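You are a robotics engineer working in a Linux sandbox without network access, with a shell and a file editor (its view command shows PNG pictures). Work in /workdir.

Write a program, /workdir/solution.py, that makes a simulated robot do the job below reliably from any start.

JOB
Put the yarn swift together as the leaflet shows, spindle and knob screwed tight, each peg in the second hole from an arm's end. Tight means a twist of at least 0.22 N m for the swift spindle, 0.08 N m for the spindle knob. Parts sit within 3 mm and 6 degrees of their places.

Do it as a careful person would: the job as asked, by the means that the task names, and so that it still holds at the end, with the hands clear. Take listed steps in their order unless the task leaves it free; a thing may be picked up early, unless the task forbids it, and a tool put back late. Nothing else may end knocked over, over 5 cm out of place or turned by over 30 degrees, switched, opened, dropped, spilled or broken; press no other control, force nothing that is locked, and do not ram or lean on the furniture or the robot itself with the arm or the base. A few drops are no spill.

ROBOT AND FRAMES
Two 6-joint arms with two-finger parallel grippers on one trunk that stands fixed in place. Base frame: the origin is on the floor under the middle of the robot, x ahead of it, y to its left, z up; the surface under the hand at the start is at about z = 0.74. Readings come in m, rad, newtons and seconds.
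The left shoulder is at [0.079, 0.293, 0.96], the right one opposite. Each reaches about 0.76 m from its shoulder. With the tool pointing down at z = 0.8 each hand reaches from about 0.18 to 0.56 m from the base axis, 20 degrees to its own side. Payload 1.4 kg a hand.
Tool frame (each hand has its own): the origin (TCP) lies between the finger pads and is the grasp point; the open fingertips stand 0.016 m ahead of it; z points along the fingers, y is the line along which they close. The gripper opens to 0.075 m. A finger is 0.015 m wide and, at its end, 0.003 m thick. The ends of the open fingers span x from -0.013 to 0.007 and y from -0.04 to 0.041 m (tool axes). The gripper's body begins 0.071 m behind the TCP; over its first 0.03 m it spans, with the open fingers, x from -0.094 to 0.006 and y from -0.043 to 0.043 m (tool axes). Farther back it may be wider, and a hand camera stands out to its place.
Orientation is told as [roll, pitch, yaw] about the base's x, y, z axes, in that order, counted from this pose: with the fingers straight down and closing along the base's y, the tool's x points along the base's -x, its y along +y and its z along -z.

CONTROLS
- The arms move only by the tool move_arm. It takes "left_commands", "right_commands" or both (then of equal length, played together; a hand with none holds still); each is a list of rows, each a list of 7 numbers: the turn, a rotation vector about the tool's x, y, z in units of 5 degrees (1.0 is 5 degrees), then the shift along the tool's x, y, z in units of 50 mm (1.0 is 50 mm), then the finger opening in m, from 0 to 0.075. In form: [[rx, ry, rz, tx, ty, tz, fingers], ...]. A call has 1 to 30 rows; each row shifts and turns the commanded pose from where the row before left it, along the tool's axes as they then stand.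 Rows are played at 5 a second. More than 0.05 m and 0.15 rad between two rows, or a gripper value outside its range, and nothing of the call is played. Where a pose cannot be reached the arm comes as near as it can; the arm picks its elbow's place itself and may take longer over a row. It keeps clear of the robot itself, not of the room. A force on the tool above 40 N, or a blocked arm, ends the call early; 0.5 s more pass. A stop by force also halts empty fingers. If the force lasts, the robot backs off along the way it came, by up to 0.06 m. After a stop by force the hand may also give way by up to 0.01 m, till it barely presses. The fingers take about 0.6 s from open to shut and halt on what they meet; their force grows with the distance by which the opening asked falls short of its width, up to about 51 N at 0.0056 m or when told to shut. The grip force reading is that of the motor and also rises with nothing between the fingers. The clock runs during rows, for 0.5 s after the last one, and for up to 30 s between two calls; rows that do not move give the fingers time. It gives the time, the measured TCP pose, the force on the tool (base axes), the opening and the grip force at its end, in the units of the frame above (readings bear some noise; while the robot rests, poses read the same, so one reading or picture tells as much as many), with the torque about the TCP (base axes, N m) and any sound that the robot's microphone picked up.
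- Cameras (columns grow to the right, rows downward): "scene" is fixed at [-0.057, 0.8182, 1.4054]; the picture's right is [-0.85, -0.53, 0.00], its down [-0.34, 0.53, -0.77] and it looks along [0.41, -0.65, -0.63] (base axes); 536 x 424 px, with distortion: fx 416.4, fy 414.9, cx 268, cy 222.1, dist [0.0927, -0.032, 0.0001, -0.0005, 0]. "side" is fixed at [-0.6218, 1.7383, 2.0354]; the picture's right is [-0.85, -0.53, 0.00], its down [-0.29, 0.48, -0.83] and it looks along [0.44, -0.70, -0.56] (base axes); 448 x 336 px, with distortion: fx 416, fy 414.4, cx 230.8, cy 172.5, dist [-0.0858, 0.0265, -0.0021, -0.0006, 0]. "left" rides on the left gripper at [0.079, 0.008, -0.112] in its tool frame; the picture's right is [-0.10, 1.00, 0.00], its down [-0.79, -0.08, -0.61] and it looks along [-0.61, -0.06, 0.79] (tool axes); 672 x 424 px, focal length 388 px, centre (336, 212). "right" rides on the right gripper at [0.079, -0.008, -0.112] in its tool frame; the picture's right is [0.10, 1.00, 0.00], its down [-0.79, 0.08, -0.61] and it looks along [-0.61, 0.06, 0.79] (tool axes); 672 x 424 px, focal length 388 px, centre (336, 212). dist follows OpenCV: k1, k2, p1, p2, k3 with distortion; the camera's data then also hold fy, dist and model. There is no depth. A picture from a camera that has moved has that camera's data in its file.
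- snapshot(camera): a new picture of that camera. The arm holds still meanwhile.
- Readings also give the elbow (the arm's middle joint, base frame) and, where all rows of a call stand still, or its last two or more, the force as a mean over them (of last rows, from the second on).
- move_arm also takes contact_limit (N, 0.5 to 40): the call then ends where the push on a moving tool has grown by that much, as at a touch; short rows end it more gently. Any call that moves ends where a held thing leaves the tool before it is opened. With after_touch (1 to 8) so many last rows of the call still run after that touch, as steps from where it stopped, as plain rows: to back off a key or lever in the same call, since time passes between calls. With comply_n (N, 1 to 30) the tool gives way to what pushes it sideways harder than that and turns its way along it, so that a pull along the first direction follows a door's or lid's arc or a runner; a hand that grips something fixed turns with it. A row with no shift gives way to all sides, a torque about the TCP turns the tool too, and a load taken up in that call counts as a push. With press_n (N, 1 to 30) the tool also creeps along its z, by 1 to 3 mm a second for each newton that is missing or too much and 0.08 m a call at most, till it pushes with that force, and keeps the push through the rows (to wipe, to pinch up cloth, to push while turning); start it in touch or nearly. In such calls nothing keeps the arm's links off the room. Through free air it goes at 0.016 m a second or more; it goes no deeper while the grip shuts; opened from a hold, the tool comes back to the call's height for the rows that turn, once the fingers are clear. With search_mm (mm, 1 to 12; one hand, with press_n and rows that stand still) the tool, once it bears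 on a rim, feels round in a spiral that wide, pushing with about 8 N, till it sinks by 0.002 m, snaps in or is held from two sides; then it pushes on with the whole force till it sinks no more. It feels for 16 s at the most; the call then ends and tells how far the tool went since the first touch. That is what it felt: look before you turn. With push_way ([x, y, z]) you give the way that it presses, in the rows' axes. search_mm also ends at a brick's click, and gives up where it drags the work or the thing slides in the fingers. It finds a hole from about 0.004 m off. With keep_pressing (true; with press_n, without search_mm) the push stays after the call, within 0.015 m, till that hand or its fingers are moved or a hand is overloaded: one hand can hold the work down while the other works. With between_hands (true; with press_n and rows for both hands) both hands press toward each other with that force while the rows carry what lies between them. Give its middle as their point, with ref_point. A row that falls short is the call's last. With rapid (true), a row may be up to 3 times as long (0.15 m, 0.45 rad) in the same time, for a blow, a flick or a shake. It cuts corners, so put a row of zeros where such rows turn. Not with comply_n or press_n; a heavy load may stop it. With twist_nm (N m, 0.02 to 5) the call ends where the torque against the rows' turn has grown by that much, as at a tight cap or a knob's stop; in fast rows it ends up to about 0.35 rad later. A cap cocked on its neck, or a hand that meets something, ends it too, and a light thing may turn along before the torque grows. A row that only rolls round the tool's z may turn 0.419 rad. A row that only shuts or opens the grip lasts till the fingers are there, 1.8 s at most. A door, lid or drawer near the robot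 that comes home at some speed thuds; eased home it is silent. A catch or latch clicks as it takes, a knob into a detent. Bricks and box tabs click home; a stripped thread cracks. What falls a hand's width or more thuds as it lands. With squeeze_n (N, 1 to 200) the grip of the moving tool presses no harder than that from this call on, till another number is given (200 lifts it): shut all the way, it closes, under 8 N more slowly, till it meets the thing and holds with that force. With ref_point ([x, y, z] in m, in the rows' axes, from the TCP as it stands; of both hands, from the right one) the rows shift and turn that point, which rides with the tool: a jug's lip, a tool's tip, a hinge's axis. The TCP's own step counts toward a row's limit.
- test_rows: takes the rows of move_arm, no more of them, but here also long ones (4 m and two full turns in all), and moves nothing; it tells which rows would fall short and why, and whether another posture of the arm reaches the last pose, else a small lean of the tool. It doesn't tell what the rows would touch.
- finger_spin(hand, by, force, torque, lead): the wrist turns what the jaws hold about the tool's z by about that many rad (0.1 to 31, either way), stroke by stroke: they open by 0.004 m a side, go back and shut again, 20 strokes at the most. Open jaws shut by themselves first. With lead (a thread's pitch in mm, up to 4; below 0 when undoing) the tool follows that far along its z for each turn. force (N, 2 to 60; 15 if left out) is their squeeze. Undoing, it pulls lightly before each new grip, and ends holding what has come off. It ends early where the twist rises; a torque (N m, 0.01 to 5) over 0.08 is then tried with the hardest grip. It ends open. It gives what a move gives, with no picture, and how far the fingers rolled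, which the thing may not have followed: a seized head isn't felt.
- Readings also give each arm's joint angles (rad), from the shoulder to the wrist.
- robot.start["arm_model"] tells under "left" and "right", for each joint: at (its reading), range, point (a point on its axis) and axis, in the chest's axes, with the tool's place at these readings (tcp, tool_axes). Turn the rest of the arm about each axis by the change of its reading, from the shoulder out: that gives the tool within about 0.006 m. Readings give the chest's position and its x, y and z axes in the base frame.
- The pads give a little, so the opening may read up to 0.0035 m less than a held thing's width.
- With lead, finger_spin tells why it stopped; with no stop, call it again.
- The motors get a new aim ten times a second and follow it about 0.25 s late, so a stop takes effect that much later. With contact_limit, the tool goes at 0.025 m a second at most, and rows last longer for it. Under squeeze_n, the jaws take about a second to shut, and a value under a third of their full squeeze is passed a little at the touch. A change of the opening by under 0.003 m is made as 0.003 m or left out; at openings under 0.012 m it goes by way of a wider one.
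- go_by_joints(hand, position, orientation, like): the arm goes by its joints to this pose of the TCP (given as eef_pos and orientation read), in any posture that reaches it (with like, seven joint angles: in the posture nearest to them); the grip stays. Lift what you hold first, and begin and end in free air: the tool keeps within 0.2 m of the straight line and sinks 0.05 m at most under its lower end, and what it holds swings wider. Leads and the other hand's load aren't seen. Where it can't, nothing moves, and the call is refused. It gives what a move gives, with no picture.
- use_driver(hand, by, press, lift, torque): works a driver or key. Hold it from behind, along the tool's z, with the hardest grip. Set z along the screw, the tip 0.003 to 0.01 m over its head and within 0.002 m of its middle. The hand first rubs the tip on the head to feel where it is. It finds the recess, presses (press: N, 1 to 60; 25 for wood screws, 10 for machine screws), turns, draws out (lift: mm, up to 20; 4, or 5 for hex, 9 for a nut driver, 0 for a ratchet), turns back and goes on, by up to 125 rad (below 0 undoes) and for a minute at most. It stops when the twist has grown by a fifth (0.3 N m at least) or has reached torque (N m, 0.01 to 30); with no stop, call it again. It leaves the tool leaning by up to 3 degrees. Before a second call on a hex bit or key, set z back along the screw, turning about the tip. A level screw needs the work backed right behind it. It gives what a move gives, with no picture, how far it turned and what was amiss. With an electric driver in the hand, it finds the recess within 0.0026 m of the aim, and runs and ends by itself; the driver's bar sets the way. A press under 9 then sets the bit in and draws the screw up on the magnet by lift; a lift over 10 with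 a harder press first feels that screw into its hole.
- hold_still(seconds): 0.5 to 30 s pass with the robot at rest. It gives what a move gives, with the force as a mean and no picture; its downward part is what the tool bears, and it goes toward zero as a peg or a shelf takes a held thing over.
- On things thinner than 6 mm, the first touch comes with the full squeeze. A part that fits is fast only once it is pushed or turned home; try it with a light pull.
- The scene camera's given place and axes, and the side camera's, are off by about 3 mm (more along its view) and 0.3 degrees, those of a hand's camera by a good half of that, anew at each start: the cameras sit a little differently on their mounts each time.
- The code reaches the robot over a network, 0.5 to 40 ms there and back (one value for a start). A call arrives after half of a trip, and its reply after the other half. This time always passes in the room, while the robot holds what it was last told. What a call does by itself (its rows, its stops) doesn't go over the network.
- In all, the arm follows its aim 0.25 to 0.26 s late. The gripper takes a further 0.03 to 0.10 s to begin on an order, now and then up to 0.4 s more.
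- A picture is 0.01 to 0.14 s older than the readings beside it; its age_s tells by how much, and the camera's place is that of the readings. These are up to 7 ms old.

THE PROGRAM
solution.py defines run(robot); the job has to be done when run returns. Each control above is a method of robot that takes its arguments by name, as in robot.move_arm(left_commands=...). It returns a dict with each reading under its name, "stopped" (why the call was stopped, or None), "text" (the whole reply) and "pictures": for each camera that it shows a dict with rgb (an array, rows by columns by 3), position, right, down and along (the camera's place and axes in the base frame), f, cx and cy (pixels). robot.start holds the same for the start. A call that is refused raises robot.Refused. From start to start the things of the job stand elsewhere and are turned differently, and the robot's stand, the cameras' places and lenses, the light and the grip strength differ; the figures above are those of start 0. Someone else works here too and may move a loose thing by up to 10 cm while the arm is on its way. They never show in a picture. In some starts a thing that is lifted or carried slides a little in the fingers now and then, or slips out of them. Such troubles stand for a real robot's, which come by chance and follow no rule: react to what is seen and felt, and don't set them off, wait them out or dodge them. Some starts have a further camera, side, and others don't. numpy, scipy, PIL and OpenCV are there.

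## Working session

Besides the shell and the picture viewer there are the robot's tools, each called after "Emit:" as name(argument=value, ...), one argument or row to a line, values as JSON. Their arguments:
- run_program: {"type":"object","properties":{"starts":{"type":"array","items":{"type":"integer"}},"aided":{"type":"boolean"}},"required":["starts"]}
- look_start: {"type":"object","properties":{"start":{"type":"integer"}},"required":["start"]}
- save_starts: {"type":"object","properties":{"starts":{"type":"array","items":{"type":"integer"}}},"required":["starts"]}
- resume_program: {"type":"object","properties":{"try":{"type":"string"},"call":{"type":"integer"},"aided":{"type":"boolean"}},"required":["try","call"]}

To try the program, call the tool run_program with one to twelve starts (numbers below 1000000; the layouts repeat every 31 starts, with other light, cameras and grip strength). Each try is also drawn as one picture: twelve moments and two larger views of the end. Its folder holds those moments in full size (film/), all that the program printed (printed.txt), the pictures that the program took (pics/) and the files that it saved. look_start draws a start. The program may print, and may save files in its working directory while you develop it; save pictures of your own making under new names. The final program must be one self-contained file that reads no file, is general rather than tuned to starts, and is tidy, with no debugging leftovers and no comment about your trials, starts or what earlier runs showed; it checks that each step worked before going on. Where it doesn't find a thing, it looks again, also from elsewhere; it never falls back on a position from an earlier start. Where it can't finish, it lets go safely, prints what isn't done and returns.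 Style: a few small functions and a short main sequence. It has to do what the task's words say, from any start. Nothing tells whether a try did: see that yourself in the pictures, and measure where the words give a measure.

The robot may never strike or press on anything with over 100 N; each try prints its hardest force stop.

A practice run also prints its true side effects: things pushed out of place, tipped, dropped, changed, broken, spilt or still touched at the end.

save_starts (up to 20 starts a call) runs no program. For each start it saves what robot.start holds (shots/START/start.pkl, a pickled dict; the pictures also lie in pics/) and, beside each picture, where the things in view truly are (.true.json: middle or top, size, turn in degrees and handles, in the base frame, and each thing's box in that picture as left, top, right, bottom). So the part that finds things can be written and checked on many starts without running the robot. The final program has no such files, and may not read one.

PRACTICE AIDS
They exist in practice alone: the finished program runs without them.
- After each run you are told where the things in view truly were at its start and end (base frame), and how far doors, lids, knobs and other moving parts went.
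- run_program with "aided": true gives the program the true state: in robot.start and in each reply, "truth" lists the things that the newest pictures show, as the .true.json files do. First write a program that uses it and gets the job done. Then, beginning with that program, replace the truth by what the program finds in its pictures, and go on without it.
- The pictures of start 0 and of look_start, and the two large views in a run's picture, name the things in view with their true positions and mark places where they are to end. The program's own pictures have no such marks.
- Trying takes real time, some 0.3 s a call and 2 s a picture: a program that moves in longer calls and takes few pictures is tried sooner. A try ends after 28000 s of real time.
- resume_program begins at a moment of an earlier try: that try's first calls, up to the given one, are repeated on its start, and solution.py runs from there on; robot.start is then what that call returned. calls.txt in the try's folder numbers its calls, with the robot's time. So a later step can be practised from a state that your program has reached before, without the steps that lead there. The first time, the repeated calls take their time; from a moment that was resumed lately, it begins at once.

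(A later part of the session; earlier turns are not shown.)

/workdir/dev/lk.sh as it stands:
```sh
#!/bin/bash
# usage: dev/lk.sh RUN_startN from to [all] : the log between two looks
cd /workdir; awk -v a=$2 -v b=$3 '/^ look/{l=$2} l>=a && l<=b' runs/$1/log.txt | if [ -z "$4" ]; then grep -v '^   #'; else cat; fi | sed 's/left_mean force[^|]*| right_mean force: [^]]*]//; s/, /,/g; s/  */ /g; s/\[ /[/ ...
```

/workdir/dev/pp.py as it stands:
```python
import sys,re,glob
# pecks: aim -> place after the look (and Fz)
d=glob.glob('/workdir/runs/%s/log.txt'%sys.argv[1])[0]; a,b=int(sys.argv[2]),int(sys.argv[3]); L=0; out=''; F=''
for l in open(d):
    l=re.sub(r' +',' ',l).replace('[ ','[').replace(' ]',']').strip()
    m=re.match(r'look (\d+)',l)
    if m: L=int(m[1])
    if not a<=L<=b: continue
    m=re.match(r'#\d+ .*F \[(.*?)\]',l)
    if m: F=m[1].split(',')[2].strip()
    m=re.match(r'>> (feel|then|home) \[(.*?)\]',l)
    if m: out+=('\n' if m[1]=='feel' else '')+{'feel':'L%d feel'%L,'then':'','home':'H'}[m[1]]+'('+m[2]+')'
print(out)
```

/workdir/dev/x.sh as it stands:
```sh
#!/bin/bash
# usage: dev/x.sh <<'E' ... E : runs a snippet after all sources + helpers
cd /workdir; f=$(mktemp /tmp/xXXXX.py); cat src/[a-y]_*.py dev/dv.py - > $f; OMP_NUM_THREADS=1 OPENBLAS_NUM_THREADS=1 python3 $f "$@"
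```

```bash
cd /workdir; for s in 112 10 1 12 9 7 14; do echo "== $s"; grep 'PLAN.*spindle' runs/024_start$s/log.txt | cut -c1-130; done; python3 dev/pp.py 024_start112 24 115; python3 dev/pp.py 024_start10 17 70;  python3 dev/pp.py 024_start1 23 111; W=150 dev/lk.sh 024_start112 29 38
```

```text
== 112
PLAN spindle inf None None
PLAN relay spindle 8.1 ('left', array([ 0.  ,  0.5 ,  0.03,  0.01, -0.4 ]), array([ 0.36, -0.1 ]))
PLAN spindle 3.0 right [ 0.   -0.7  -0.01  0.03  0.  ]
== 10
PLAN spindle 5.1 left [ 3.14  0.6  -0.01  0.03  0.4 ]
PLAN spindle 1.2 left [6.02 0.15 0.   0.03 0.  ]
== 1
PLAN spindle inf None None
PLAN relay spindle 4.6 ('left', array([ 0.  ,  0.5 , -0.01,  0.03,  0.  ]), array([0.49, 0.31]))
PLAN spindle 3.3 left [ 0.   -0.7  -0.01  0.03  0.  ]
== 12
PLAN spindle 57.1 right [ 0.   -0.5   0.03  0.01  0.  ]
PLAN relay spindle 5.0 ('left', array([ 0.  ,  0.3 , -0.01,  0.03,  0.  ]), array([0.37, 0.43]))
PLAN spindle 7.2 right [ 3.14  0.6   0.03  0.01 -0.2 ]
PLAN relay spindle 4.1 ('left', array([ 0.  ,  0.5 , -0.01,  0.03,  0.  ]), array([0.44, 0.42]))
PLAN spindle 3.0 left [ 0.   -0.7  -0.01  0.03  0.  ]
== 9
PLAN spindle 6.9 left [ 0.   -0.5  -0.01  0.03 -0.4 ]
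PLAN relay spindle 4.1 ('left', array([ 0.  ,  0.2 , -0.01,  0.03,  0.  ]), array([0.49, 0.41]))
PLAN spindle 3.1 left [ 0.   -0.7  -0.01  0.03  0.  ]
== 7
PLAN spindle inf None None
PLAN relay spindle 5.1 ('right', array([ 0.  ,  0.2 , -0.01,  0.03,  0.  ]), array([ 0.48, -0.04]))
PLAN spindle 3.0 left [ 3.14  0.8  -0.01  0.03  0.  ]
== 14
PLAN spindle 6.2 right [ 0.   -0.6   0.03  0.01  0.2 ]
PLAN relay spindle 6.1 ('right', array([3.14, 0.2 , 0.03, 0.01, 0.  ]), array([ 0.57, -0.2 ]))

L35 feel(1.1 5.8 0.7)(1.8 3.6 0.6)(1.9 2.5 0.4)(-0.1 0.8 0.5)(0.1 1. 0.5)(2.4 -0.2 0.5)(-1.4 0.6 0.6)(0.6 -0.7 0.4)(0.2 -0.8 0.6)(0.9 -1.2 0.7)(-0. -1.1 0.9)
L48 feel(-0.2 6.2 0.9)(-1.3 3. 0.4)(-1.3 3.2 0.4)(-1.5 0.6 0.7)(2.6 0.2 0.4)(0.1 0.6 0.8)(-2.7 -0.3 0.5)(-2.3 -1.7 0.5)(0.5 -2.1 0.5)(-1.1 -1.4 0.8)(2.2 1.4 0.7)
L61 feel(0.6 3.4 0.7)(1.6 2.6 0.3)(2.2 2.4 0.2)(2.2 1.5 0.4)(0.9 1.2 0.5)(-1.6 0.3 0.4)(1. -0.3 0.6)(-0.8 -0.9 0.9)(1. -1. 0.7)(-0.6 -1.5 0.7)(-3.8 -0.5 0.7)
L74 feel(1.7 4.8 0.6)(1.2 2.7 0.4)(0.6 0.5 0.4)(0.2 0.5 0.7)(-0.9 0.2 0.6)(-0.7 0.2 0.8)(-0.4 -1. 0.6)(1.1 -1.1 0.6)(2.4 -1.4 0.8)(-2.8 -0.9 0.9)(1.7 -0.6 0.7)
L87 feel(1.3 2.9 0.6)(-0.8 2.2 0.5)(-0.7 -1.3 0.3)(3.1 -0.7 0.2)(1. 0.7 0.6)(-1.7 0.9 0.6)(0.9 -0.1 0.4)(2.4 0.5 0.4)(-2.7 1.5 0.5)(-2.9 0.5 0.5)(-1.3 -1. 0.7)
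L100 feel(1. 3.9 0.6)(0.3 3. 0.5)(0.1 0.9 0.3)(1.2 -0.8 0.7)(-0.5 -1.3 0.4)(3. -0.8 0.4)(1.2 -1.7 0.6)(1.2 0.8 0.7)(-1.2 0.2 0.6)(-2.5 0.3 0.6)(-1.2 -3. 0.7)
L113 feel(2.2 3.4 0.5)(0.9 -0.5 0.1)(-0.6 0.7 0.5)

L23 feel(-2.4 5.3 3.5)(0.9 1.2 -3.2)H(1.1 1. -4.1)(1. 0. 0.)(1.3 1.2 -4.1)H(1.4 0.8 -4.1)(-0.4 0.3 0.8)(-0.4 -0.4 1.5)(-1.7 -0. 1.3)(-1.2 -1. 1.6)(-0.5 -1. 1.8)(0.6 0. 1.)(1.3 -1.5 1.8)
L38 feel(-2.5 6. 1.2)(-1.8 3.3 0.3)(-1.6 1.4 0.2)(1.4 0.5 -2.7)H(1.5 0.5 -3.3)(-0. -0.3 -0.3)(-0.8 1.5 0.5)(-1.8 -0.3 0.8)(0.1 -0.7 0.8)(0.9 -1.2 0.9)(1.9 0.8 -2.4)H(2.1 0.6 -2.6)(2.5 -2.4 1.5)
L53 feel(-2.6 6.2 1.1)(-0.6 1. 0.5)(1.8 0.6 -2.9)H(1.8 0.8 -3.3)(-0.1 -0.2 0.6)(-1.8 -1.2 1.1)(-2.6 1.1 1.1)(0. -0.7 1.4)(2.1 -1.5 1.5)(2.2 0.7 -3.9)H(2.4 0.7 -2.7)(2.6 0.6 -3.2)H(2.6 0.6 -2.7)(0.7 2.4 2.)
L69 feel(-2. 5.3 1.9)(-0.8 0. 0.3)

L34 feel(2.7 4.5 1.)(0.6 -2.5 0.4)(1.2 1.3 0.6)(0.8 -1. 0.7)(0.1 -0.3 0.7)(0.2 0.5 0.8)(-0.4 0.2 0.8)(-1.4 -0.6 0.9)(0.4 1.7 0.8)(2. 0.2 0.7)(0.3 -0.9 0.7)
L47 feel(-0.2 7. 0.9)(-1.4 1.2 0.5)(0.1 0.2 0.5)(2.6 -1.5 0.7)(0.6 -1.8 0.8)(-0.3 -0.9 0.8)(-1.9 0.3 0.9)(-0.5 3.1 0.7)(-1.3 1.6 0.7)(0.8 0.1 0.7)(-1.6 -2.1 0.8)
L60 feel(0.3 6.3 0.7)(-2.2 -1.7 0.7)(0.6 1.4 0.6)(2.3 -0.8 0.6)(-2.8 -2.4 0.9)(-2. 0.8 0.8)(2.8 2. 0.7)(1.3 0.9 0.8)(-3. 0.2 0.9)(1.3 1.2 0.8)(2.5 -0.3 0.7)
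L73 feel(-0. 7. 0.5)(0.6 -0.2 0.2)(-0.1 -0.5 0.5)(-0.1 -0.6 0.4)(-0.4 0.1 0.5)(0.1 0.2 0.3)(-0.6 -0. 0.6)(-0.3 0.7 0.6)(0.2 -0.9 0.6)(-0.1 0.3 0.5)(-1.3 0.8 0.6)
L86 feel(1.1 6.7 0.5)(2. -0.4 0.2)(-0.2 0.8 0.3)(-1.3 -0.1 0.5)(0.3 -0.9 0.3)(1.2 1.6 0.4)(0.7 -0.7 0.5)(-1.5 -2. 0.5)(1.2 0. 0.3)(-0.6 0.8 0.6)(-1.4 -0.8 0.5)
L99 feel(1.2 7. 0.2)(-1.6 1. 0.4)(1.9 1.2 0.3)(1.9 1. 0.3)(1.2 -2.4 0.6)(2.1 -2.9 0.3)(-0.7 0.8 0.5)(-1.5 -0.2 0.4)(1.2 -2.2 0.3)(-1.7 -0.3 0.6)(2.4 0. -3.7)H(2.5 0.1 -12.)
 look 29 left block(-0,-1,0|0.1) Uarm(-1,-0,1|0.1) spindle(7,7,0|6.0) peg peg peg.
PLAN spindle 3.0 right [0. -0.7 -0.01 0.03 0.]
 look 30 right Uarm(-1,2,2|0.9) spindle block Lfoot
 look 31 right Uarm spindle Lfoot. block.
 look 32 right Uarm spindle Lfoot block
 look 33 right Ufoot(-4,-2,-4|0.7) Larm Lfoot spindle
 look 34 right Ufoot Larm Lfoot spindle(-0,-0,0|0.9)
>> peck spindle [0 6] [0.2 5.8 -0.3] [0.4 0.3 0.]
 look 35 right Ufoot(-1,-1,-1|0.3) Larm Lfoot! spindle Lfoot!
>> feel [1.1 5.8 0.7]
>> peck spindle [0. 0.] [1.2 2.6 0.5] [0.3 0.2 0.]
 look 36 right Ufoot Larm Lfoot! spindle Lfoot!
>> then [1.8 3.6 0.6]
>> peck spindle [0. 0.] [1.7 2.5 0.3] [0.1 0.5 -0.2]
 look 37 right Ufoot Larm Lfoot! spindle Lfoot!
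>> then [1.9 2.5 0.4]
>> peck spindle [0. 0.] [-0.4 0.2 0.3] [-0.1 0.1 -0.2]
 look 38 right Ufoot Larm Lfoot! spindle Lfoot!
>> then [-0.1 0.8 0.5]
>> peck spindle [0.5 -0.2] [0.2 1. 0.5] [-0. 0. -0.]
```

```bash
cd /workdir; cat dev/multi.sh dev/tr.sh; dev/multi.sh 024 "112:32,33,35 10:20,21,23" 0.75 3
```

```text
#!/bin/bash
# usage: dev/multi.sh RUN "start:look start:look ..." scale cols [crop l t r b] : overlays -> m.png ; RAW=1
cd /workdir; dev/x.sh "$@" <<'F'
ims=[]
for k in sys.argv[2].split():
    s,ii=k.split(':'); ii=[int(i) for i in ii.split(',')]
    for i,l in zip(ii,get_looks('%s_start%s'%(sys.argv[1],s),ii)): ims.append(overlay(l,float(sys.argv[3]),'%s:%d'%(s,i),sys.argv[5:9],os.environ.get('RAW')))
mont(ims,'m.png',int(sys.argv[4]))
F
#!/bin/bash
# usage: dev/tr.sh RUN_startN from to name base : estimated and true place of a thing on another
cd /workdir; dev/x.sh "$@" <<'F'
a,b=int(sys.argv[2]),int(sys.argv[3]); name,base=sys.argv[4:6]
f=open('/workdir/runs/%s/looks.pkl'%sys.argv[1],'rb')
for i in range(b+1):
    try: l=pickle.load(f)
    except EOFError: break
    if i<a: continue
    def pick(n):
        est=[T for m,T in l['things'] if m==n]; h=l['hands'][l['side']=='right'][0]
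        if not est: return None,None
        T=min(est,key=lambda T:norm(T[:3,3]-h[:3,3]))
        c=[t for t in l['truth'] or [] if 'centre' in t and (NAMES.get(t['name']) or ('upper arm' if t.get('tilt',0)>90 else 'lower arm' if 'arm' in t['name'] else ''))==n]
        return T,min(c,key=lambda t:norm(t['centre']-T[:3,3])) if c else None
    (T,t),(U,u)=pick(name),pick(base)
    if T is None or U is None: continue
    s='%d est %s tilt %.1f'%(i,((T-U)[:3,3]*1000).round(1),np.degrees(np.arccos(min(1,abs(T[2,2])))))
    if t and u: s+=' true %s tilt %s basetilt %s/%.1f dyaw %.1f/%.1f'%(((np.array(t['centre'])-u['centre'])*1000).round(1),t.get('tilt'),u.get('tilt'),np.degrees(np.arccos(min(1,abs(U[2,2])))),wrap(t['yaw']-u['yaw'],90),wrap(np.degrees(heading(T[:3,0])-heading(U[:3,0])),90))
    print(s)
F
```

View /workdir/m.png

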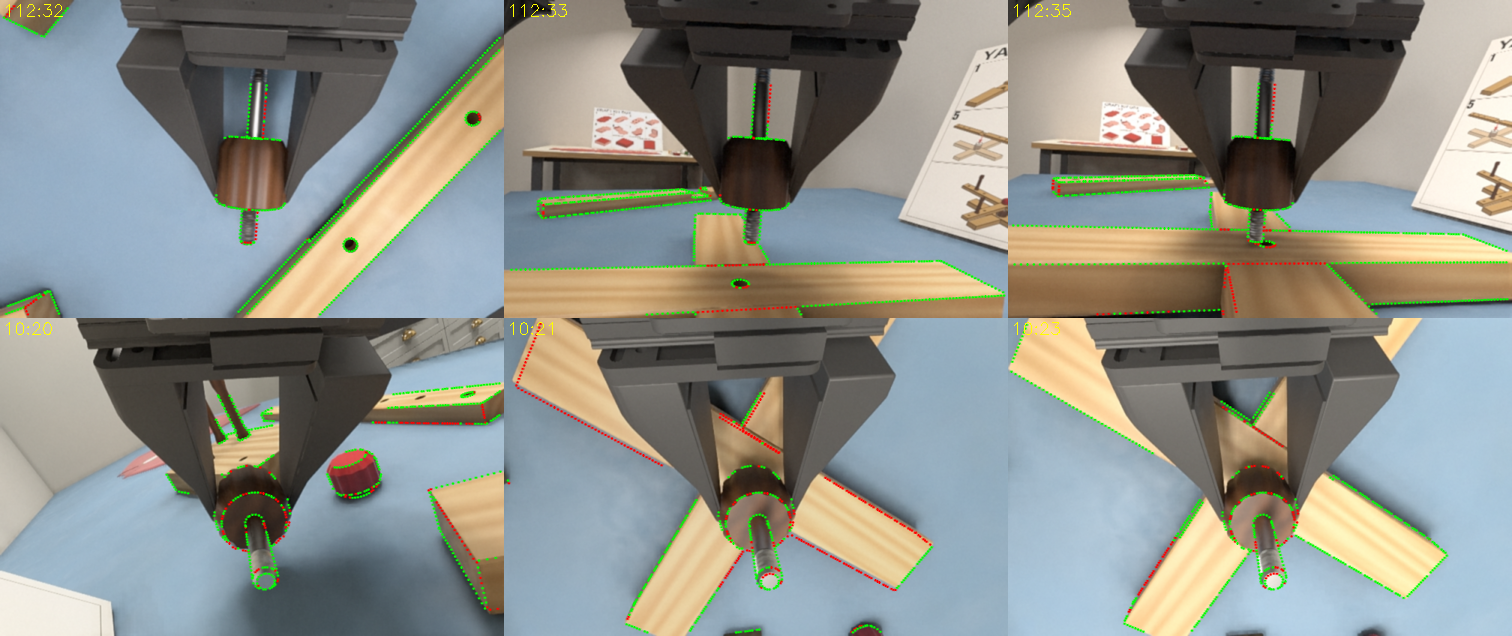

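```bash
cd /workdir; dev/tr.sh 024_start112_ 0 0 a b 2>/dev/null; dev/tr.sh 024_start112 32 42 spindle "upper foot"; echo; dev/tr.sh 024_start10 20 28 spindle "upper foot"; echo; dev/tr.sh 024_start1 32 38 spindle "upper foot"
```

```text
32 est [ -23.1 -308.8   32.7] tilt 89.8 true [ -20. -309.   33.] tilt 90 basetilt 0/0.1 dyaw -23.0/-41.1
33 est [ 4.2 -1.2 78.1] tilt 0.4 true [ 4. -2. 78.] tilt 0 basetilt 0/0.6 dyaw 0.0/-15.4
34 est [-0.3 -0.7 63.3] tilt 0.7 true [ 0. -2. 63.] tilt 0 basetilt 0/0.6 dyaw 0.0/-15.1
35 est [-4.9  3.5 57.4] tilt 0.7 true [-5.  2. 57.] tilt 1 basetilt 0/0.7 dyaw 0.0/-15.3
36 est [-2.8  2.7 57.6] tilt 1.0 true [-4.  1. 57.] tilt 1 basetilt 0/0.7 dyaw 1.0/-15.0
37 est [-1.5  2.3 57.3] tilt 0.7 true [-3.  0. 57.] tilt 1 basetilt 0/0.7 dyaw 1.0/-14.9
38 est [-0.7 -0.1 57.4] tilt 0.4 true [-2. -2. 57.] tilt 2 basetilt 0/0.7 dyaw 0.0/-15.0
39 est [-0.8  0.2 57.4] tilt 0.3 true [-2. -2. 57.] tilt 2 basetilt 0/0.7 dyaw 0.0/-15.2
40 est [ 1.3  1.5 57.3] tilt 0.5 true [ 0.  0. 57.] tilt 2 basetilt 0/0.7 dyaw 1.0/-15.0
41 est [-1.3 -1.3 57.5] tilt 0.4 true [-2. -3. 57.] tilt 2 basetilt 0/0.7 dyaw 0.0/-15.2
42 est [ 1.  -0.2 57.3] tilt 0.3 true [ 0. -2. 57.] tilt 2 basetilt 0/0.7 dyaw 0.0/-15.1

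20 est [ 142.7 -154.6   31. ] tilt 89.2 true [ 142. -157.   29.] tilt 90 basetilt 0/0.8 dyaw 21.0/-10.7
21 est [-3.2  1.  71.2] tilt 0.8 true [-4. -3. 67.] tilt 1 basetilt 0/0.7 dyaw -42.0/-31.3
22 est [ 0.4 -1.9 64.4] tilt 0.9 true [ 1. -4. 61.] tilt 1 basetilt 0/0.7 dyaw -41.0/-29.8
23 est [-5.2 -1.2 60.1] tilt 1.2 true [-5. -2. 57.] tilt 1 basetilt 0/0.7 dyaw -40.0/-29.5
24 est [-1.1  0.5 53.2] tilt 0.1 true [ 0.  0. 53.] tilt 0 basetilt 0/0.7 dyaw -41.0/-30.4
25 est [-0.8  0.9 52.1] tilt 0.3 true [ 0.  1. 52.] tilt 0 basetilt 0/0.8 dyaw -41.0/-29.8
26 est [-0.1  0.6 56.1] tilt 0.3 true [ 0.  1. 57.] tilt 0 basetilt 0/0.8 dyaw -41.0/-29.7
27 est [-1.1  0.7 51.8] tilt 0.1 true [-1.  1. 52.] tilt 0 basetilt 0/0.8 dyaw -41.0/-30.0
28 est [-0.9  0.9 51.8] tilt 0.4 true [-1.  1. 51.] tilt 0 basetilt 0/0.8 dyaw -41.0/-29.8

32 est [ 2.6  2.8 74.7] tilt 0.6 true [ 2.  3. 74.] tilt 2 basetilt 0/0.7 dyaw -15.0/0.8
33 est [-0.5 -3.1 63.1] tilt 0.4 true [-1. -1. 63.] tilt 2 basetilt 0/0.4 dyaw -16.0/-0.2
34 est [ 4.1 -2.5 57.2] tilt 0.4 true [ 4.  0. 57.] tilt 1 basetilt 0/0.6 dyaw -16.0/-0.6
35 est [-2.6 -0.4 56.9] tilt 0.3 true [-3.  3. 57.] tilt 1 basetilt 0/0.7 dyaw -16.0/-0.2
36 est [ 0.6 -1.  56.9] tilt 0.5 true [ 1.  2. 57.] tilt 1 basetilt 0/0.7 dyaw -16.0/-0.1
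37 est [-1.4 -0.5 56.9] tilt 0.4 true [-2.  3. 57.] tilt 1 basetilt 0/0.7 dyaw -16.0/-0.3
38 est [-0.5  0.3 56.9] tilt 0.5 true [-1.  3. 57.] tilt 0 basetilt 0/0.7 dyaw -15.0/-0.0
```

```bash
cd /workdir; dev/multi.sh 024 "112:33,34,38 1:32,33,37" 2.2 3 220 130 450 400
```

```text
(no output)
```

View /workdir/m.png

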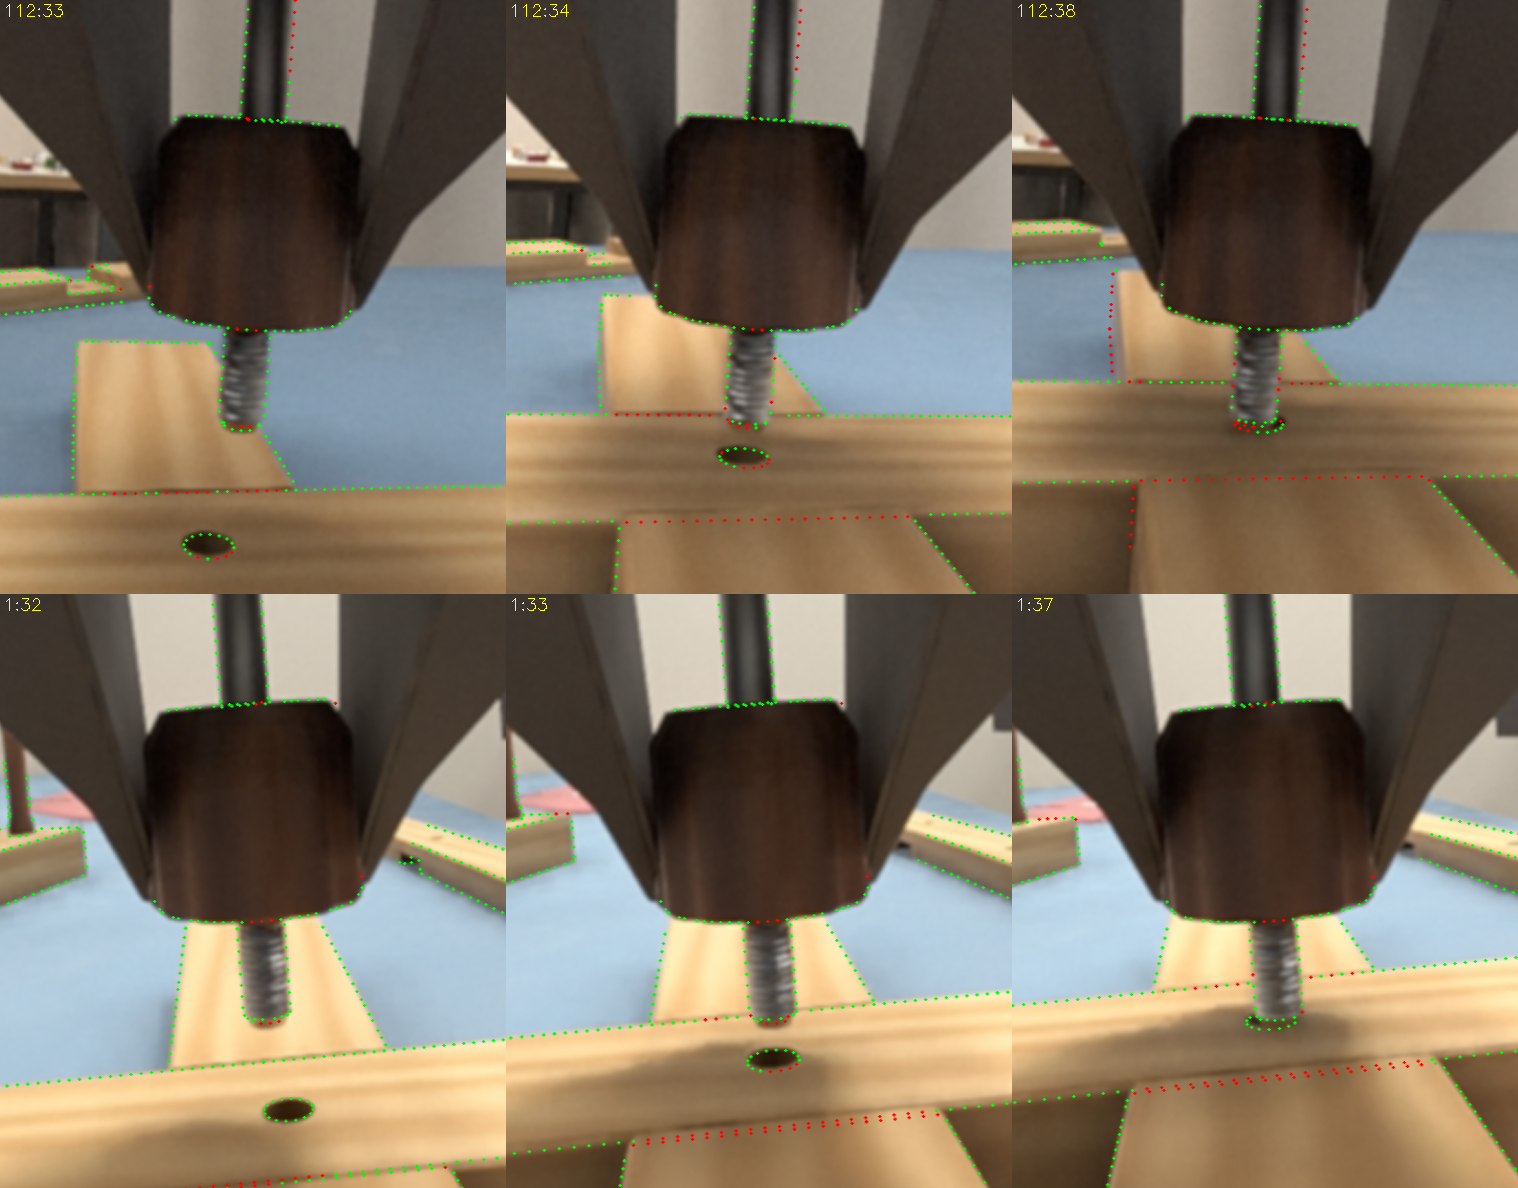

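```bash
cd /workdir; for a in "4 137 184" "12 155 190" "7 167 210" "1 217 261" "0 122 225"; do set -- $a; echo "== $1"; python3 dev/pp.py 024_start$1 $2 $3 | sed 's/  */ /g' | cut -c1-420; done
```

```text
== 4

L143 feel(-0.6 5.2 -1.3)(1.1 4.6 -1.5)H(3. 4.5 -0.3)(0.3 3.5 -1.6)H(1.3 3.4 -0.8)(1. 2.1 -0.9)H(1.3 2.1 -1.1)(-0.8 1.4 -1.4)H(1.3 1.6 -1.2)(1.4 1.2 -1.6)H(0.9 1.3 -1.7)(-0.9 0.8 -2.5)H(0.2 0.8 -2.)(-0.7 0.8 -2.5)H(0.9 0.9 -1.8)(-5.4 -2.3 -0.8)H(-5.6 -2.4 -1.8)(-1. -1.2 -0.9)H(-1. -1.2 -1.1)(-1.2 -1.3 -0.8)H(-1.3 -1.3 -0.9)
L166 feel(-9.9 2.1 -8.8)(-2.1 2.2 -6.1)H(-0.5 1.9 -8.1)H(3.2 2.3 -6.8)
L177 feel(-6. 1.9 -3.2)(-1. -0.2 -3.9)H(2.6 0.7 -1.8)(0. 1.3 -0.5)(1.4 0.9 -0.3)(0.4 -0.3 -9.)H(-2.5 -0.7 -12.2)
== 12

L161 feel(-2. 5.7 -6.7)(-3.1 0.7 -6.)H(-1.1 2.4 -6.)
L186 feel(-0.3 3.2 -0.2)(-1.1 0.2 -6.3)H(-0.8 0.1 -9.8)H(-0. -0.1 -12.7)
== 7

L173 feel(-2.2 2.8 -5.9)(2.3 4. -1.4)H(3.6 6.2 -0.1)(3.6 3.1 -0.6)(3.1 -0.7 -0.7)(2.3 -1.3 -0.)(2.1 -0.7 -0.7)(1.7 -0.6 -0.4)(0.1 -0.2 -0.6)(-0.8 -1. -0.4)(0.4 0.2 -0.1)(-1.1 -0.4 -0.5)
L187 feel(0.6 6. -1.6)(-1.6 1.8 0.2)(-1.2 1.4 0.3)(-2.2 0.5 0.6)(-2.5 -0.2 0.6)(-2.1 0. 0.4)(-1.3 -0.4 0.4)(1.1 2. 0.1)(-2.9 -1.5 0.6)(-3. -0.2 0.7)(-1.4 -0.2 0.6)
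L200 feel(1.7 4. -0.8)(0.3 2.3 0.6)(-0.4 -0.6 1.)(-1.5 0.6 1.4)(-2.9 -0. 1.1)(-0.1 1.7 0.7)(-2.2 -1.8 1.)(-3.5 -0.8 1.3)(-2.3 1.3 0.8)(-1. 1.8 0.8)(-2.2 -2.1 0.7)
== 1

L223 feel(0.7 4.1 0.9)(2.8 4.4 -0.6)(2.3 4.2 -0.9)H(6. 3.9 -0.6)(3. 3.2 -1.)H(4.6 3.1 -0.7)(0.5 1.5 -0.6)(-1.5 2.3 -0.5)(-0.3 2.4 -0.2)(0.7 2.1 -0.5)(0.9 2.1 -0.4)(-1.1 2.4 0.)(-0.3 2.6 0.2)
L238 feel(0.2 3.1 -0.5)(0.8 3.2 -0.3)(-1. 4. 0.5)(0.1 3.3 -0.1)(0.5 3.1 0.)(2.1 2.2 0.1)(1.2 2.8 0.7)(2.2 2.4 0.4)(1.6 3. 0.7)(1.9 3.1 0.8)(2.4 2.6 0.7)
L251 feel(3.9 5.9 1.2)(4.3 4.8 0.6)(3.8 5.3 0.6)(6. 4. 0.2)(5.1 4.6 1.)(6. 3.8 0.9)(5.8 3.9 1.3)(6.1 3.8 1.6)(6.9 3.1 1.5)(7.3 2.4 1.3)
== 0

L128 feel(-0.3 6.8 0.1)(5.4 2.3 -1.4)H(5.2 2.6 -1.)(2.4 2. -0.4)(3. 1.8 -0.6)(2.8 2.3 -0.4)(2.9 2.4 -0.2)(3.1 2.6 -0.3)(3.7 2.2 -0.2)(4.3 1.2 -0.1)(3.9 1.3 -0.1)(4.9 1. -0.)
L142 feel(0.7 6.4 -1.6)(2.6 0.5 -0.3)(3.6 -0.1 -0.1)(5.1 0.3 0.2)(7.8 0.8 0.7)(8.8 0.6 0.8)(7. -2.8 0.8)(7.1 -1.2 1.)(5.7 -2.9 1.)(8.8 -1.8 1.2)(7.5 -3.2 1.)
L155 feel(0.7 6. -0.7)(-0.4 1.3 -5.3)H(0. 1.5 -12.1)
L164 feel(-0.6 0. -5.5)(2.6 2.9 6.)(2. 0.5 6.)(1.6 0.8 6.7)(-0.1 0.2 7.)(-1. -0.5 6.9)(-1.5 -0.2 7.4)(-1.9 -0.8 6.6)(-2.2 -0.5 6.6)(-2.2 -0.3 6.5)(-3.2 -1.1 6.8)
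L177 feel(5.3 4.9 3.9)(-3.3 -0.3 -2.6)H(-2.6 -0.4 -4.2)H(-3.2 -0.8 -10.5)H(-3. -0.9 -11.)
L188 feel(-2.1 6.4 0.4)(2.4 -0.1 0.7)(2.7 1.4 0.7)(2.6 0.7 1.1)(2.8 -0.3 1.2)(2.5 0.2 1.2)(1.4 0.7 1.2)(1.5 0.9 1.2)(-1.8 0.2 -7.1)H(-0.6 0.6 -13.)
L204 feel(-2.7 7. 2.2)(3. 1.9 -0.9)H(3.8 1.9 -0.9)(2.3 2.1 -0.5)(0. 1.8 -0.7)(0.1 1.2 -0.5)(-1.2 0.4 0.8)(-2.8 0.3 0.4)(-0.9 -0.8 0.4)(-2.2 -0.3 0.2)(-0.5 -1.4 0.4)(-3.3 -0.1 0.7)
L218 feel(-2.9 6.4 -0.)(0.4 4.1 -1.)H(1.3 3.3 -0.1)(-0.2 2.6 0.)(2.3 1. -0.3)(-2.8 2. -8.8)H(-2. 2.2 -12.3)
```

```bash
cd /workdir; W=170 dev/lk.sh 024_start12 157 165 | grep -v '^==' ; dev/tr.sh 024_start12 158 164 peg "upper arm";  dev/multi.sh 024 "12:159,160,161,163 1:221,222,223,233,253" 0.75 3
```

```text
 look 157 left peg(2,2,0|0.4) peg block
 look 158 left peg peg(-0,-0,0|0.6) block
 look 159 left Larm(1,-0,0|0.9) block(-1,0,-1|0.1) peg peg peg
 look 160 left Larm block peg peg peg
>> peck peg [0 6] [-3.2 5.4 -7.] [0.4 -0.6 -0.]
 look 161 left block Larm peg peg peg Ufoot Uarm.
>> feel [-2. 5.7 -6.7]
>> peck peg [-1.2 0.] [-2.4 0.1 -6.9] [0.3 -0.1 0.]
 look 162 left Larm block peg peg peg Ufoot
>> then [-3.1 0.7 -6.]
 look 163 left block Larm(-0,-0,0|1.2) peg peg peg Ufoot
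>> home [-1.1 2.4 -6.] -14.0
 look 164 left Larm block(1,-0,1|0.1) peg peg! peg peg!
 look 165 left Uarm(-1,-1,0|0.4) block(-1,-0,0|0.1) Larm peg peg! Lfoot Ufoot peg peg!
>> peg left off [0. -0. 2.7] tilt [0. 0.] true [0.519,0.152,0.762] y66 est-true [11.6 44.6 96.8]
TROUBLE set_peg the peg does not sit as it should
158 est [ 125.4 -322.7   17.1] tilt 1.0 true [ 125. -323.   16.] tilt 1 basetilt 180/1.7 dyaw -14.0/-13.8
159 est [135.4  32.5  70.6] tilt 1.9 true [137.  32.  70.] tilt 1 basetilt 180/1.2 dyaw -45.0/-44.8
160 est [136.9  31.3  68.6] tilt 0.8 true [139.  30.  68.] tilt 0 basetilt 180/1.2 dyaw 44.0/44.8
161 est [140.6  38.8  48.7] tilt 1.8 true [142.  38.  47.] tilt 1 basetilt 176/1.2 dyaw 44.0/44.5
162 est [135.8  37.2  49.1] tilt 1.9 true [138.  38.  47.] tilt 1 basetilt 176/1.3 dyaw 44.0/-44.9
163 est [137.6  34.8  48.5] tilt 0.3 true [139.  35.  47.] tilt 1 basetilt 176/1.4 dyaw -44.0/-44.1
164 est [137.   31.5  44. ] tilt 1.2 true [124. -15. -52.] tilt 108 basetilt 180/1.2 dyaw -37.0/0.0
```

View /workdir/m.png

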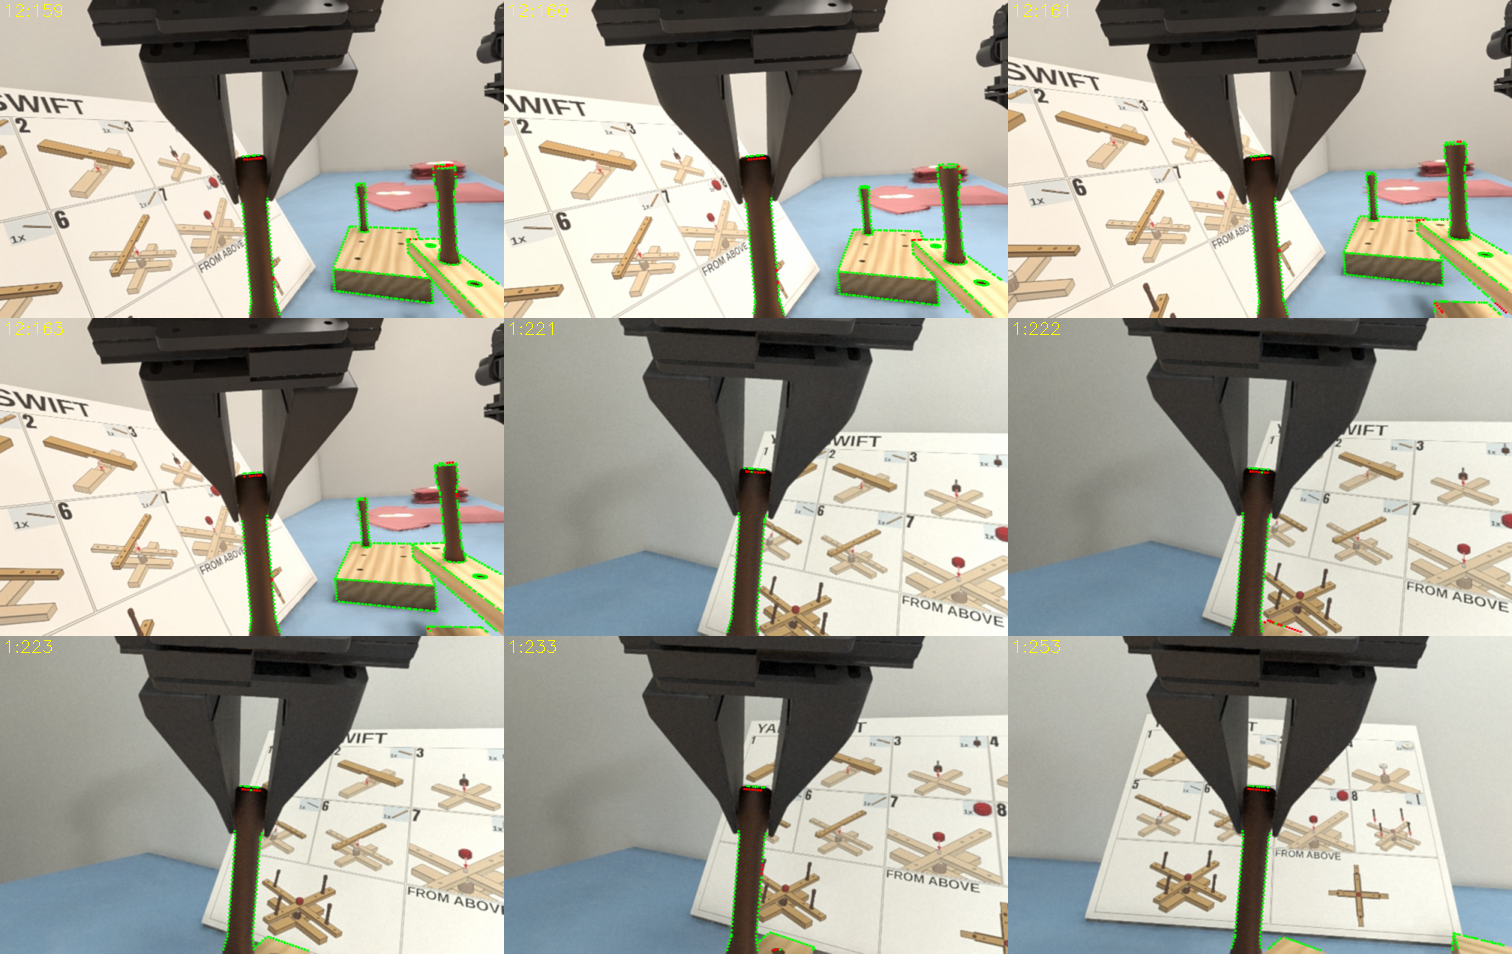

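```bash
cd /workdir; cat > dev/bias.py <<'E'
import re,glob,collections,sys
import numpy as np
R=collections.defaultdict(list)
for d in sorted(sum([glob.glob('/workdir/runs/%s_start*/log.txt'%r) for r in sys.argv[1:]],[])):
    n=0; zs=[]; L=0
    for l in open(d):
        l=re.sub(r' +',' ',l).replace('[ ','[').replace(' ]',']').strip()
        m=re.match(r'look (\d+)',l)
        if m: L=int(m[1])
        m=re.match(r'PLAN ([a-z ]+) (\S+) (left|right) \[(.*)\]',l)
        if m and 'relay' not in l: way=[float(x) for x in m[4].split()]; side=m[3][0]; n=0; zs=[]
        m=re.match(r'>> peck ([a-z ]+) \[',l)
        if m: name=m[1]
        m=re.match(r'>> feel \[(.*?)\]',l)
        if m: zs.append(float(m[1].split()[2]))
        m=re.match(r'>> then \[(.*?)\]',l)
        if m: last=[float(x) for x in m[1].split()]; n+=1
        m=re.match(r'>> ([a-z ]+) left off',l)
        if m and n: R[name].append((way[1],'%s:%d%s p%.2f o%.0f l%.1f n%d (%.1f,%.1f) z%.1f'%(d.split('start')[1].split('/')[0],L,side,way[1],way[2]*1000,way[4],n,*last[:2],zs[0]))); n=0
for k,v in R.items(): print(k); print('  '+' | '.join(s for _,s in sorted(v)))
E
python3 dev/bias.py 024
```

```text
spindle
  12:60l p-0.70 o-10 l0.0 n11 (2.0,0.8) z0.3 | 1:111l p-0.70 o-10 l0.0 n60 (2.4,0.0) z1.0 | 9:48l p-0.70 o-10 l0.0 n8 (1.6,0.1) z0.7 | 14:48r p-0.60 o30 l0.2 n4 (0.5,-1.3) z1.1 | 0:37l p0.15 o0 l0.0 n3 (-1.1,-0.4) z0.6 | 10:268l p0.15 o0 l0.0 n12 (-0.3,0.1) z6.1 | 10:244l p0.60 o-10 l0.4 n152 (-0.1,-1.7) z3.5 | 17:33l p0.70 o-10 l0.0 n2 (0.4,-0.3) z0.4 | 2:29l p0.70 o-10 l0.0 n1 (-0.9,0.4) z-0.0 | 7:35l p0.80 o-10 l0.0 n5 (0.6,-0.1) z1.9 | 16:40l p0.90 o-10 l0.2 n2 (0.1,-0.6) z-0.4 | 4:27l p0.90 o-10 l-0.4 n2 (0.5,-0.5) z0.2
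ring
  10:295l p0.00 o0 l0.0 n2 (-0.7,-0.4) z-1.2 | 0:63l p0.15 o0 l0.0 n2 (-0.3,-0.4) z-1.2 | 12:87l p0.15 o0 l0.0 n3 (0.1,-0.2) z-0.4 | 16:66l p0.15 o0 l0.0 n3 (0.8,0.0) z-0.5 | 9:74l p0.15 o0 l0.0 n2 (-0.8,0.1) z-1.1 | 17:59l p0.30 o0 l0.0 n2 (-0.9,0.1) z-0.1 | 7:61l p0.30 o0 l0.0 n2 (-0.6,-0.1) z-0.1 | 14:73r p0.45 o0 l0.0 n2 (-0.6,0.2) z0.1 | 1:137r p0.45 o0 l0.0 n3 (-0.6,-0.1) z1.0 | 2:55r p0.60 o0 l0.0 n3 (-1.6,-0.0) z1.7 | 4:88r p0.90 o0 l0.0 n23 (-2.8,0.1) z-0.1
lower arm
  0:86l p0.00 o100 l0.0 n9 (-0.4,0.5) z-1.0 | 17:72l p0.00 o30 l0.0 n4 (0.7,0.2) z1.7 | 2:68l p0.00 o40 l0.0 n3 (0.2,-1.1) z-1.2 | 7:73l p0.00 o40 l0.0 n2 (0.8,-0.3) z0.3 | 12:99l p0.15 o40 l0.0 n2 (0.4,-1.2) z-0.6 | 14:87l p0.30 o0 l0.0 n4 (-0.1,-0.3) z-0.9 | 16:84l p0.30 o0 l0.0 n8 (1.2,-0.1) z0.9 | 1:155l p0.30 o0 l0.0 n7 (0.5,0.2) z-0.3 | 4:101l p0.30 o30 l0.0 n2 (0.7,0.5) z-0.2 | 9:86l p0.30 o30 l0.0 n2 (0.8,0.5) z-0.6
upper arm
  14:104r p0.15 o-70 l0.2 n5 (-0.0,-0.3) z2.0 | 17:83l p0.15 o40 l0.0 n1 (1.0,0.3) z-0.3 | 0:97l p0.30 o-70 l0.0 n1 (0.2,0.8) z-0.0 | 2:96l p0.30 o40 l-0.2 n10 (1.8,-0.6) z-0.2 | 9:100l p0.30 o40 l0.0 n3 (0.8,0.2) z-0.6 | 9:113l p0.30 o40 l0.0 n4 (1.1,0.2) z-0.2 | 12:112l p0.45 o40 l0.0 n3 (0.6,-0.5) z-0.5 | 16:97l p0.45 o40 l0.0 n3 (0.9,0.2) z-0.0 | 4:116l p0.45 o40 l0.0 n5 (1.4,-0.5) z-0.2 | 7:110l p0.45 o40 l0.0 n21 (0.7,-0.1) z-0.4 | 1:170l p0.60 o40 l0.0 n5 (0.5,-0.3) z-0.4
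knob
  14:114l p0.00 o0 l0.0 n2 (-0.3,0.1) z-0.2 | 2:107l p0.00 o0 l0.0 n3 (0.3,0.1) z-0.2 | 9:123l p0.00 o0 l0.0 n2 (-0.0,0.6) z-0.7 | 17:93l p0.30 o0 l0.0 n2 (-0.2,-0.1) z-0.1 | 4:125l p0.30 o0 l0.0 n1 (-0.4,0.6) z0.6 | 0:109l p0.45 o0 l0.0 n4 (-0.7,-0.2) z-0.2 | 16:106l p0.45 o0 l0.0 n1 (-0.0,0.3) z-0.5 | 7:122l p0.45 o0 l0.0 n4 (0.7,0.3) z-1.0 | 12:122r p0.75 o0 l0.0 n2 (0.1,-1.4) z-0.6 | 1:181l p0.75 o0 l0.0 n3 (-0.6,0.3) z-0.2
peg
  14:140r p0.15 o0 l0.0 n2 (-0.8,-0.2) z-1.4 | 14:153r p0.15 o0 l0.0 n4 (0.2,0.7) z0.2 | 17:115l p0.15 o0 l0.0 n1 (-1.4,-0.2) z-0.2 | 12:190r p0.30 o0 l0.0 n1 (-1.1,0.2) z-0.2 | 16:130r p0.30 o0 l0.0 n3 (-0.9,-0.2) z-1.3 | 16:163r p0.30 o0 l0.0 n3 (-0.9,-0.1) z-0.9 | 17:125l p0.30 o0 l0.0 n1 (-2.5,-0.6) z-1.2 | 1:208r p0.30 o0 l0.0 n7 (-0.7,0.3) z1.6 | 2:132r p0.30 o0 l0.0 n5 (-0.5,-0.5) z-2.4 | 7:144r p0.30 o0 l0.0 n1 (-0.1,3.3) z-0.5 | 7:155r p0.30 o0 l0.0 n3 (-0.1,0.2) z-1.2 | 0:158l p0.45 o0 l0.0 n21 (-0.4,1.3) z0.1 | 0:182l p0.45 o0 l0.0 n11 (-3.3,-0.3) z-5.5 | 0:198l p0.45 o0 l0.0 n8 (-1.8,0.2) z0.4 | 12:144r p0.45 o0 l0.0 n1 (-0.6,-0.0) z-0.8 | 12:155r p0.45 o0 l0.0 n3 (-0.7,-0.5) z0.5 | 16:139r p0.45 o0 l0.0 n1 (-2.4,-0.7) z-2.0 | 17:142l p0.45 o0 l0.0 n8 (-0.6,0.4) z0.8 | 17:172l p0.45 o0 l0.0 n16 (-1.6,0.0) z-1.9 | 1:217r p0.45 o0 l0.0 n1 (1.0,-0.8) z-0.9 | 2:143r p0.45 o0 l0.0 n3 (-1.1,-0.5) z-2.6 | 2:153l p0.45 o0 l0.0 n1 (-0.7,0.5) z-0.2 | 4:171r p0.45 o0 l0.0 n11 (-2.1,2.2) z-1.3 | 4:184r p0.45 o0 l0.0 n4 (0.4,-0.3) z-3.2 | 9:144l p0.45 o0 l0.0 n1 (0.5,-0.2) z1.7 | 0:225l p0.60 o0 l0.0 n14 (-2.8,2.0) z2.2 | 14:162r p0.60 o0 l0.0 n1 (-2.8,-1.3) z-1.1 | 2:164l p0.60 o0 l0.0 n2 (-0.2,0.2) z-0.6 | 4:249l p0.60 o0 l0.0 n23 (1.0,0.2) z-4.4 | 9:158l p0.60 o0 l0.0 n5 (-1.7,0.2) z-0.1 | 9:170l p0.60 o0 l0.0 n3 (-0.2,-0.0) z-0.6 | 14:172l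 p0.75 o0 l0.0 n2 (-3.2,0.3) z0.6 | 16:148l p0.75 o0 l0.0 n1 (-3.0,-0.7) z-1.1 | 4:196l p0.75 o0 l0.0 n3 (-6.0,0.1) z-3.6 | 9:189l p0.75 o0 l0.0 n10 (0.3,-0.3) z-0.6 | 12:165l p0.90 o0 l0.0 n1 (-3.1,0.7) z-6.7 | 4:206l p0.90 o0 l0.0 n2 (-2.7,-0.1) z0.4 | 7:167r p0.90 o0 l0.0 n2 (-2.1,-0.5) z-1.1
```

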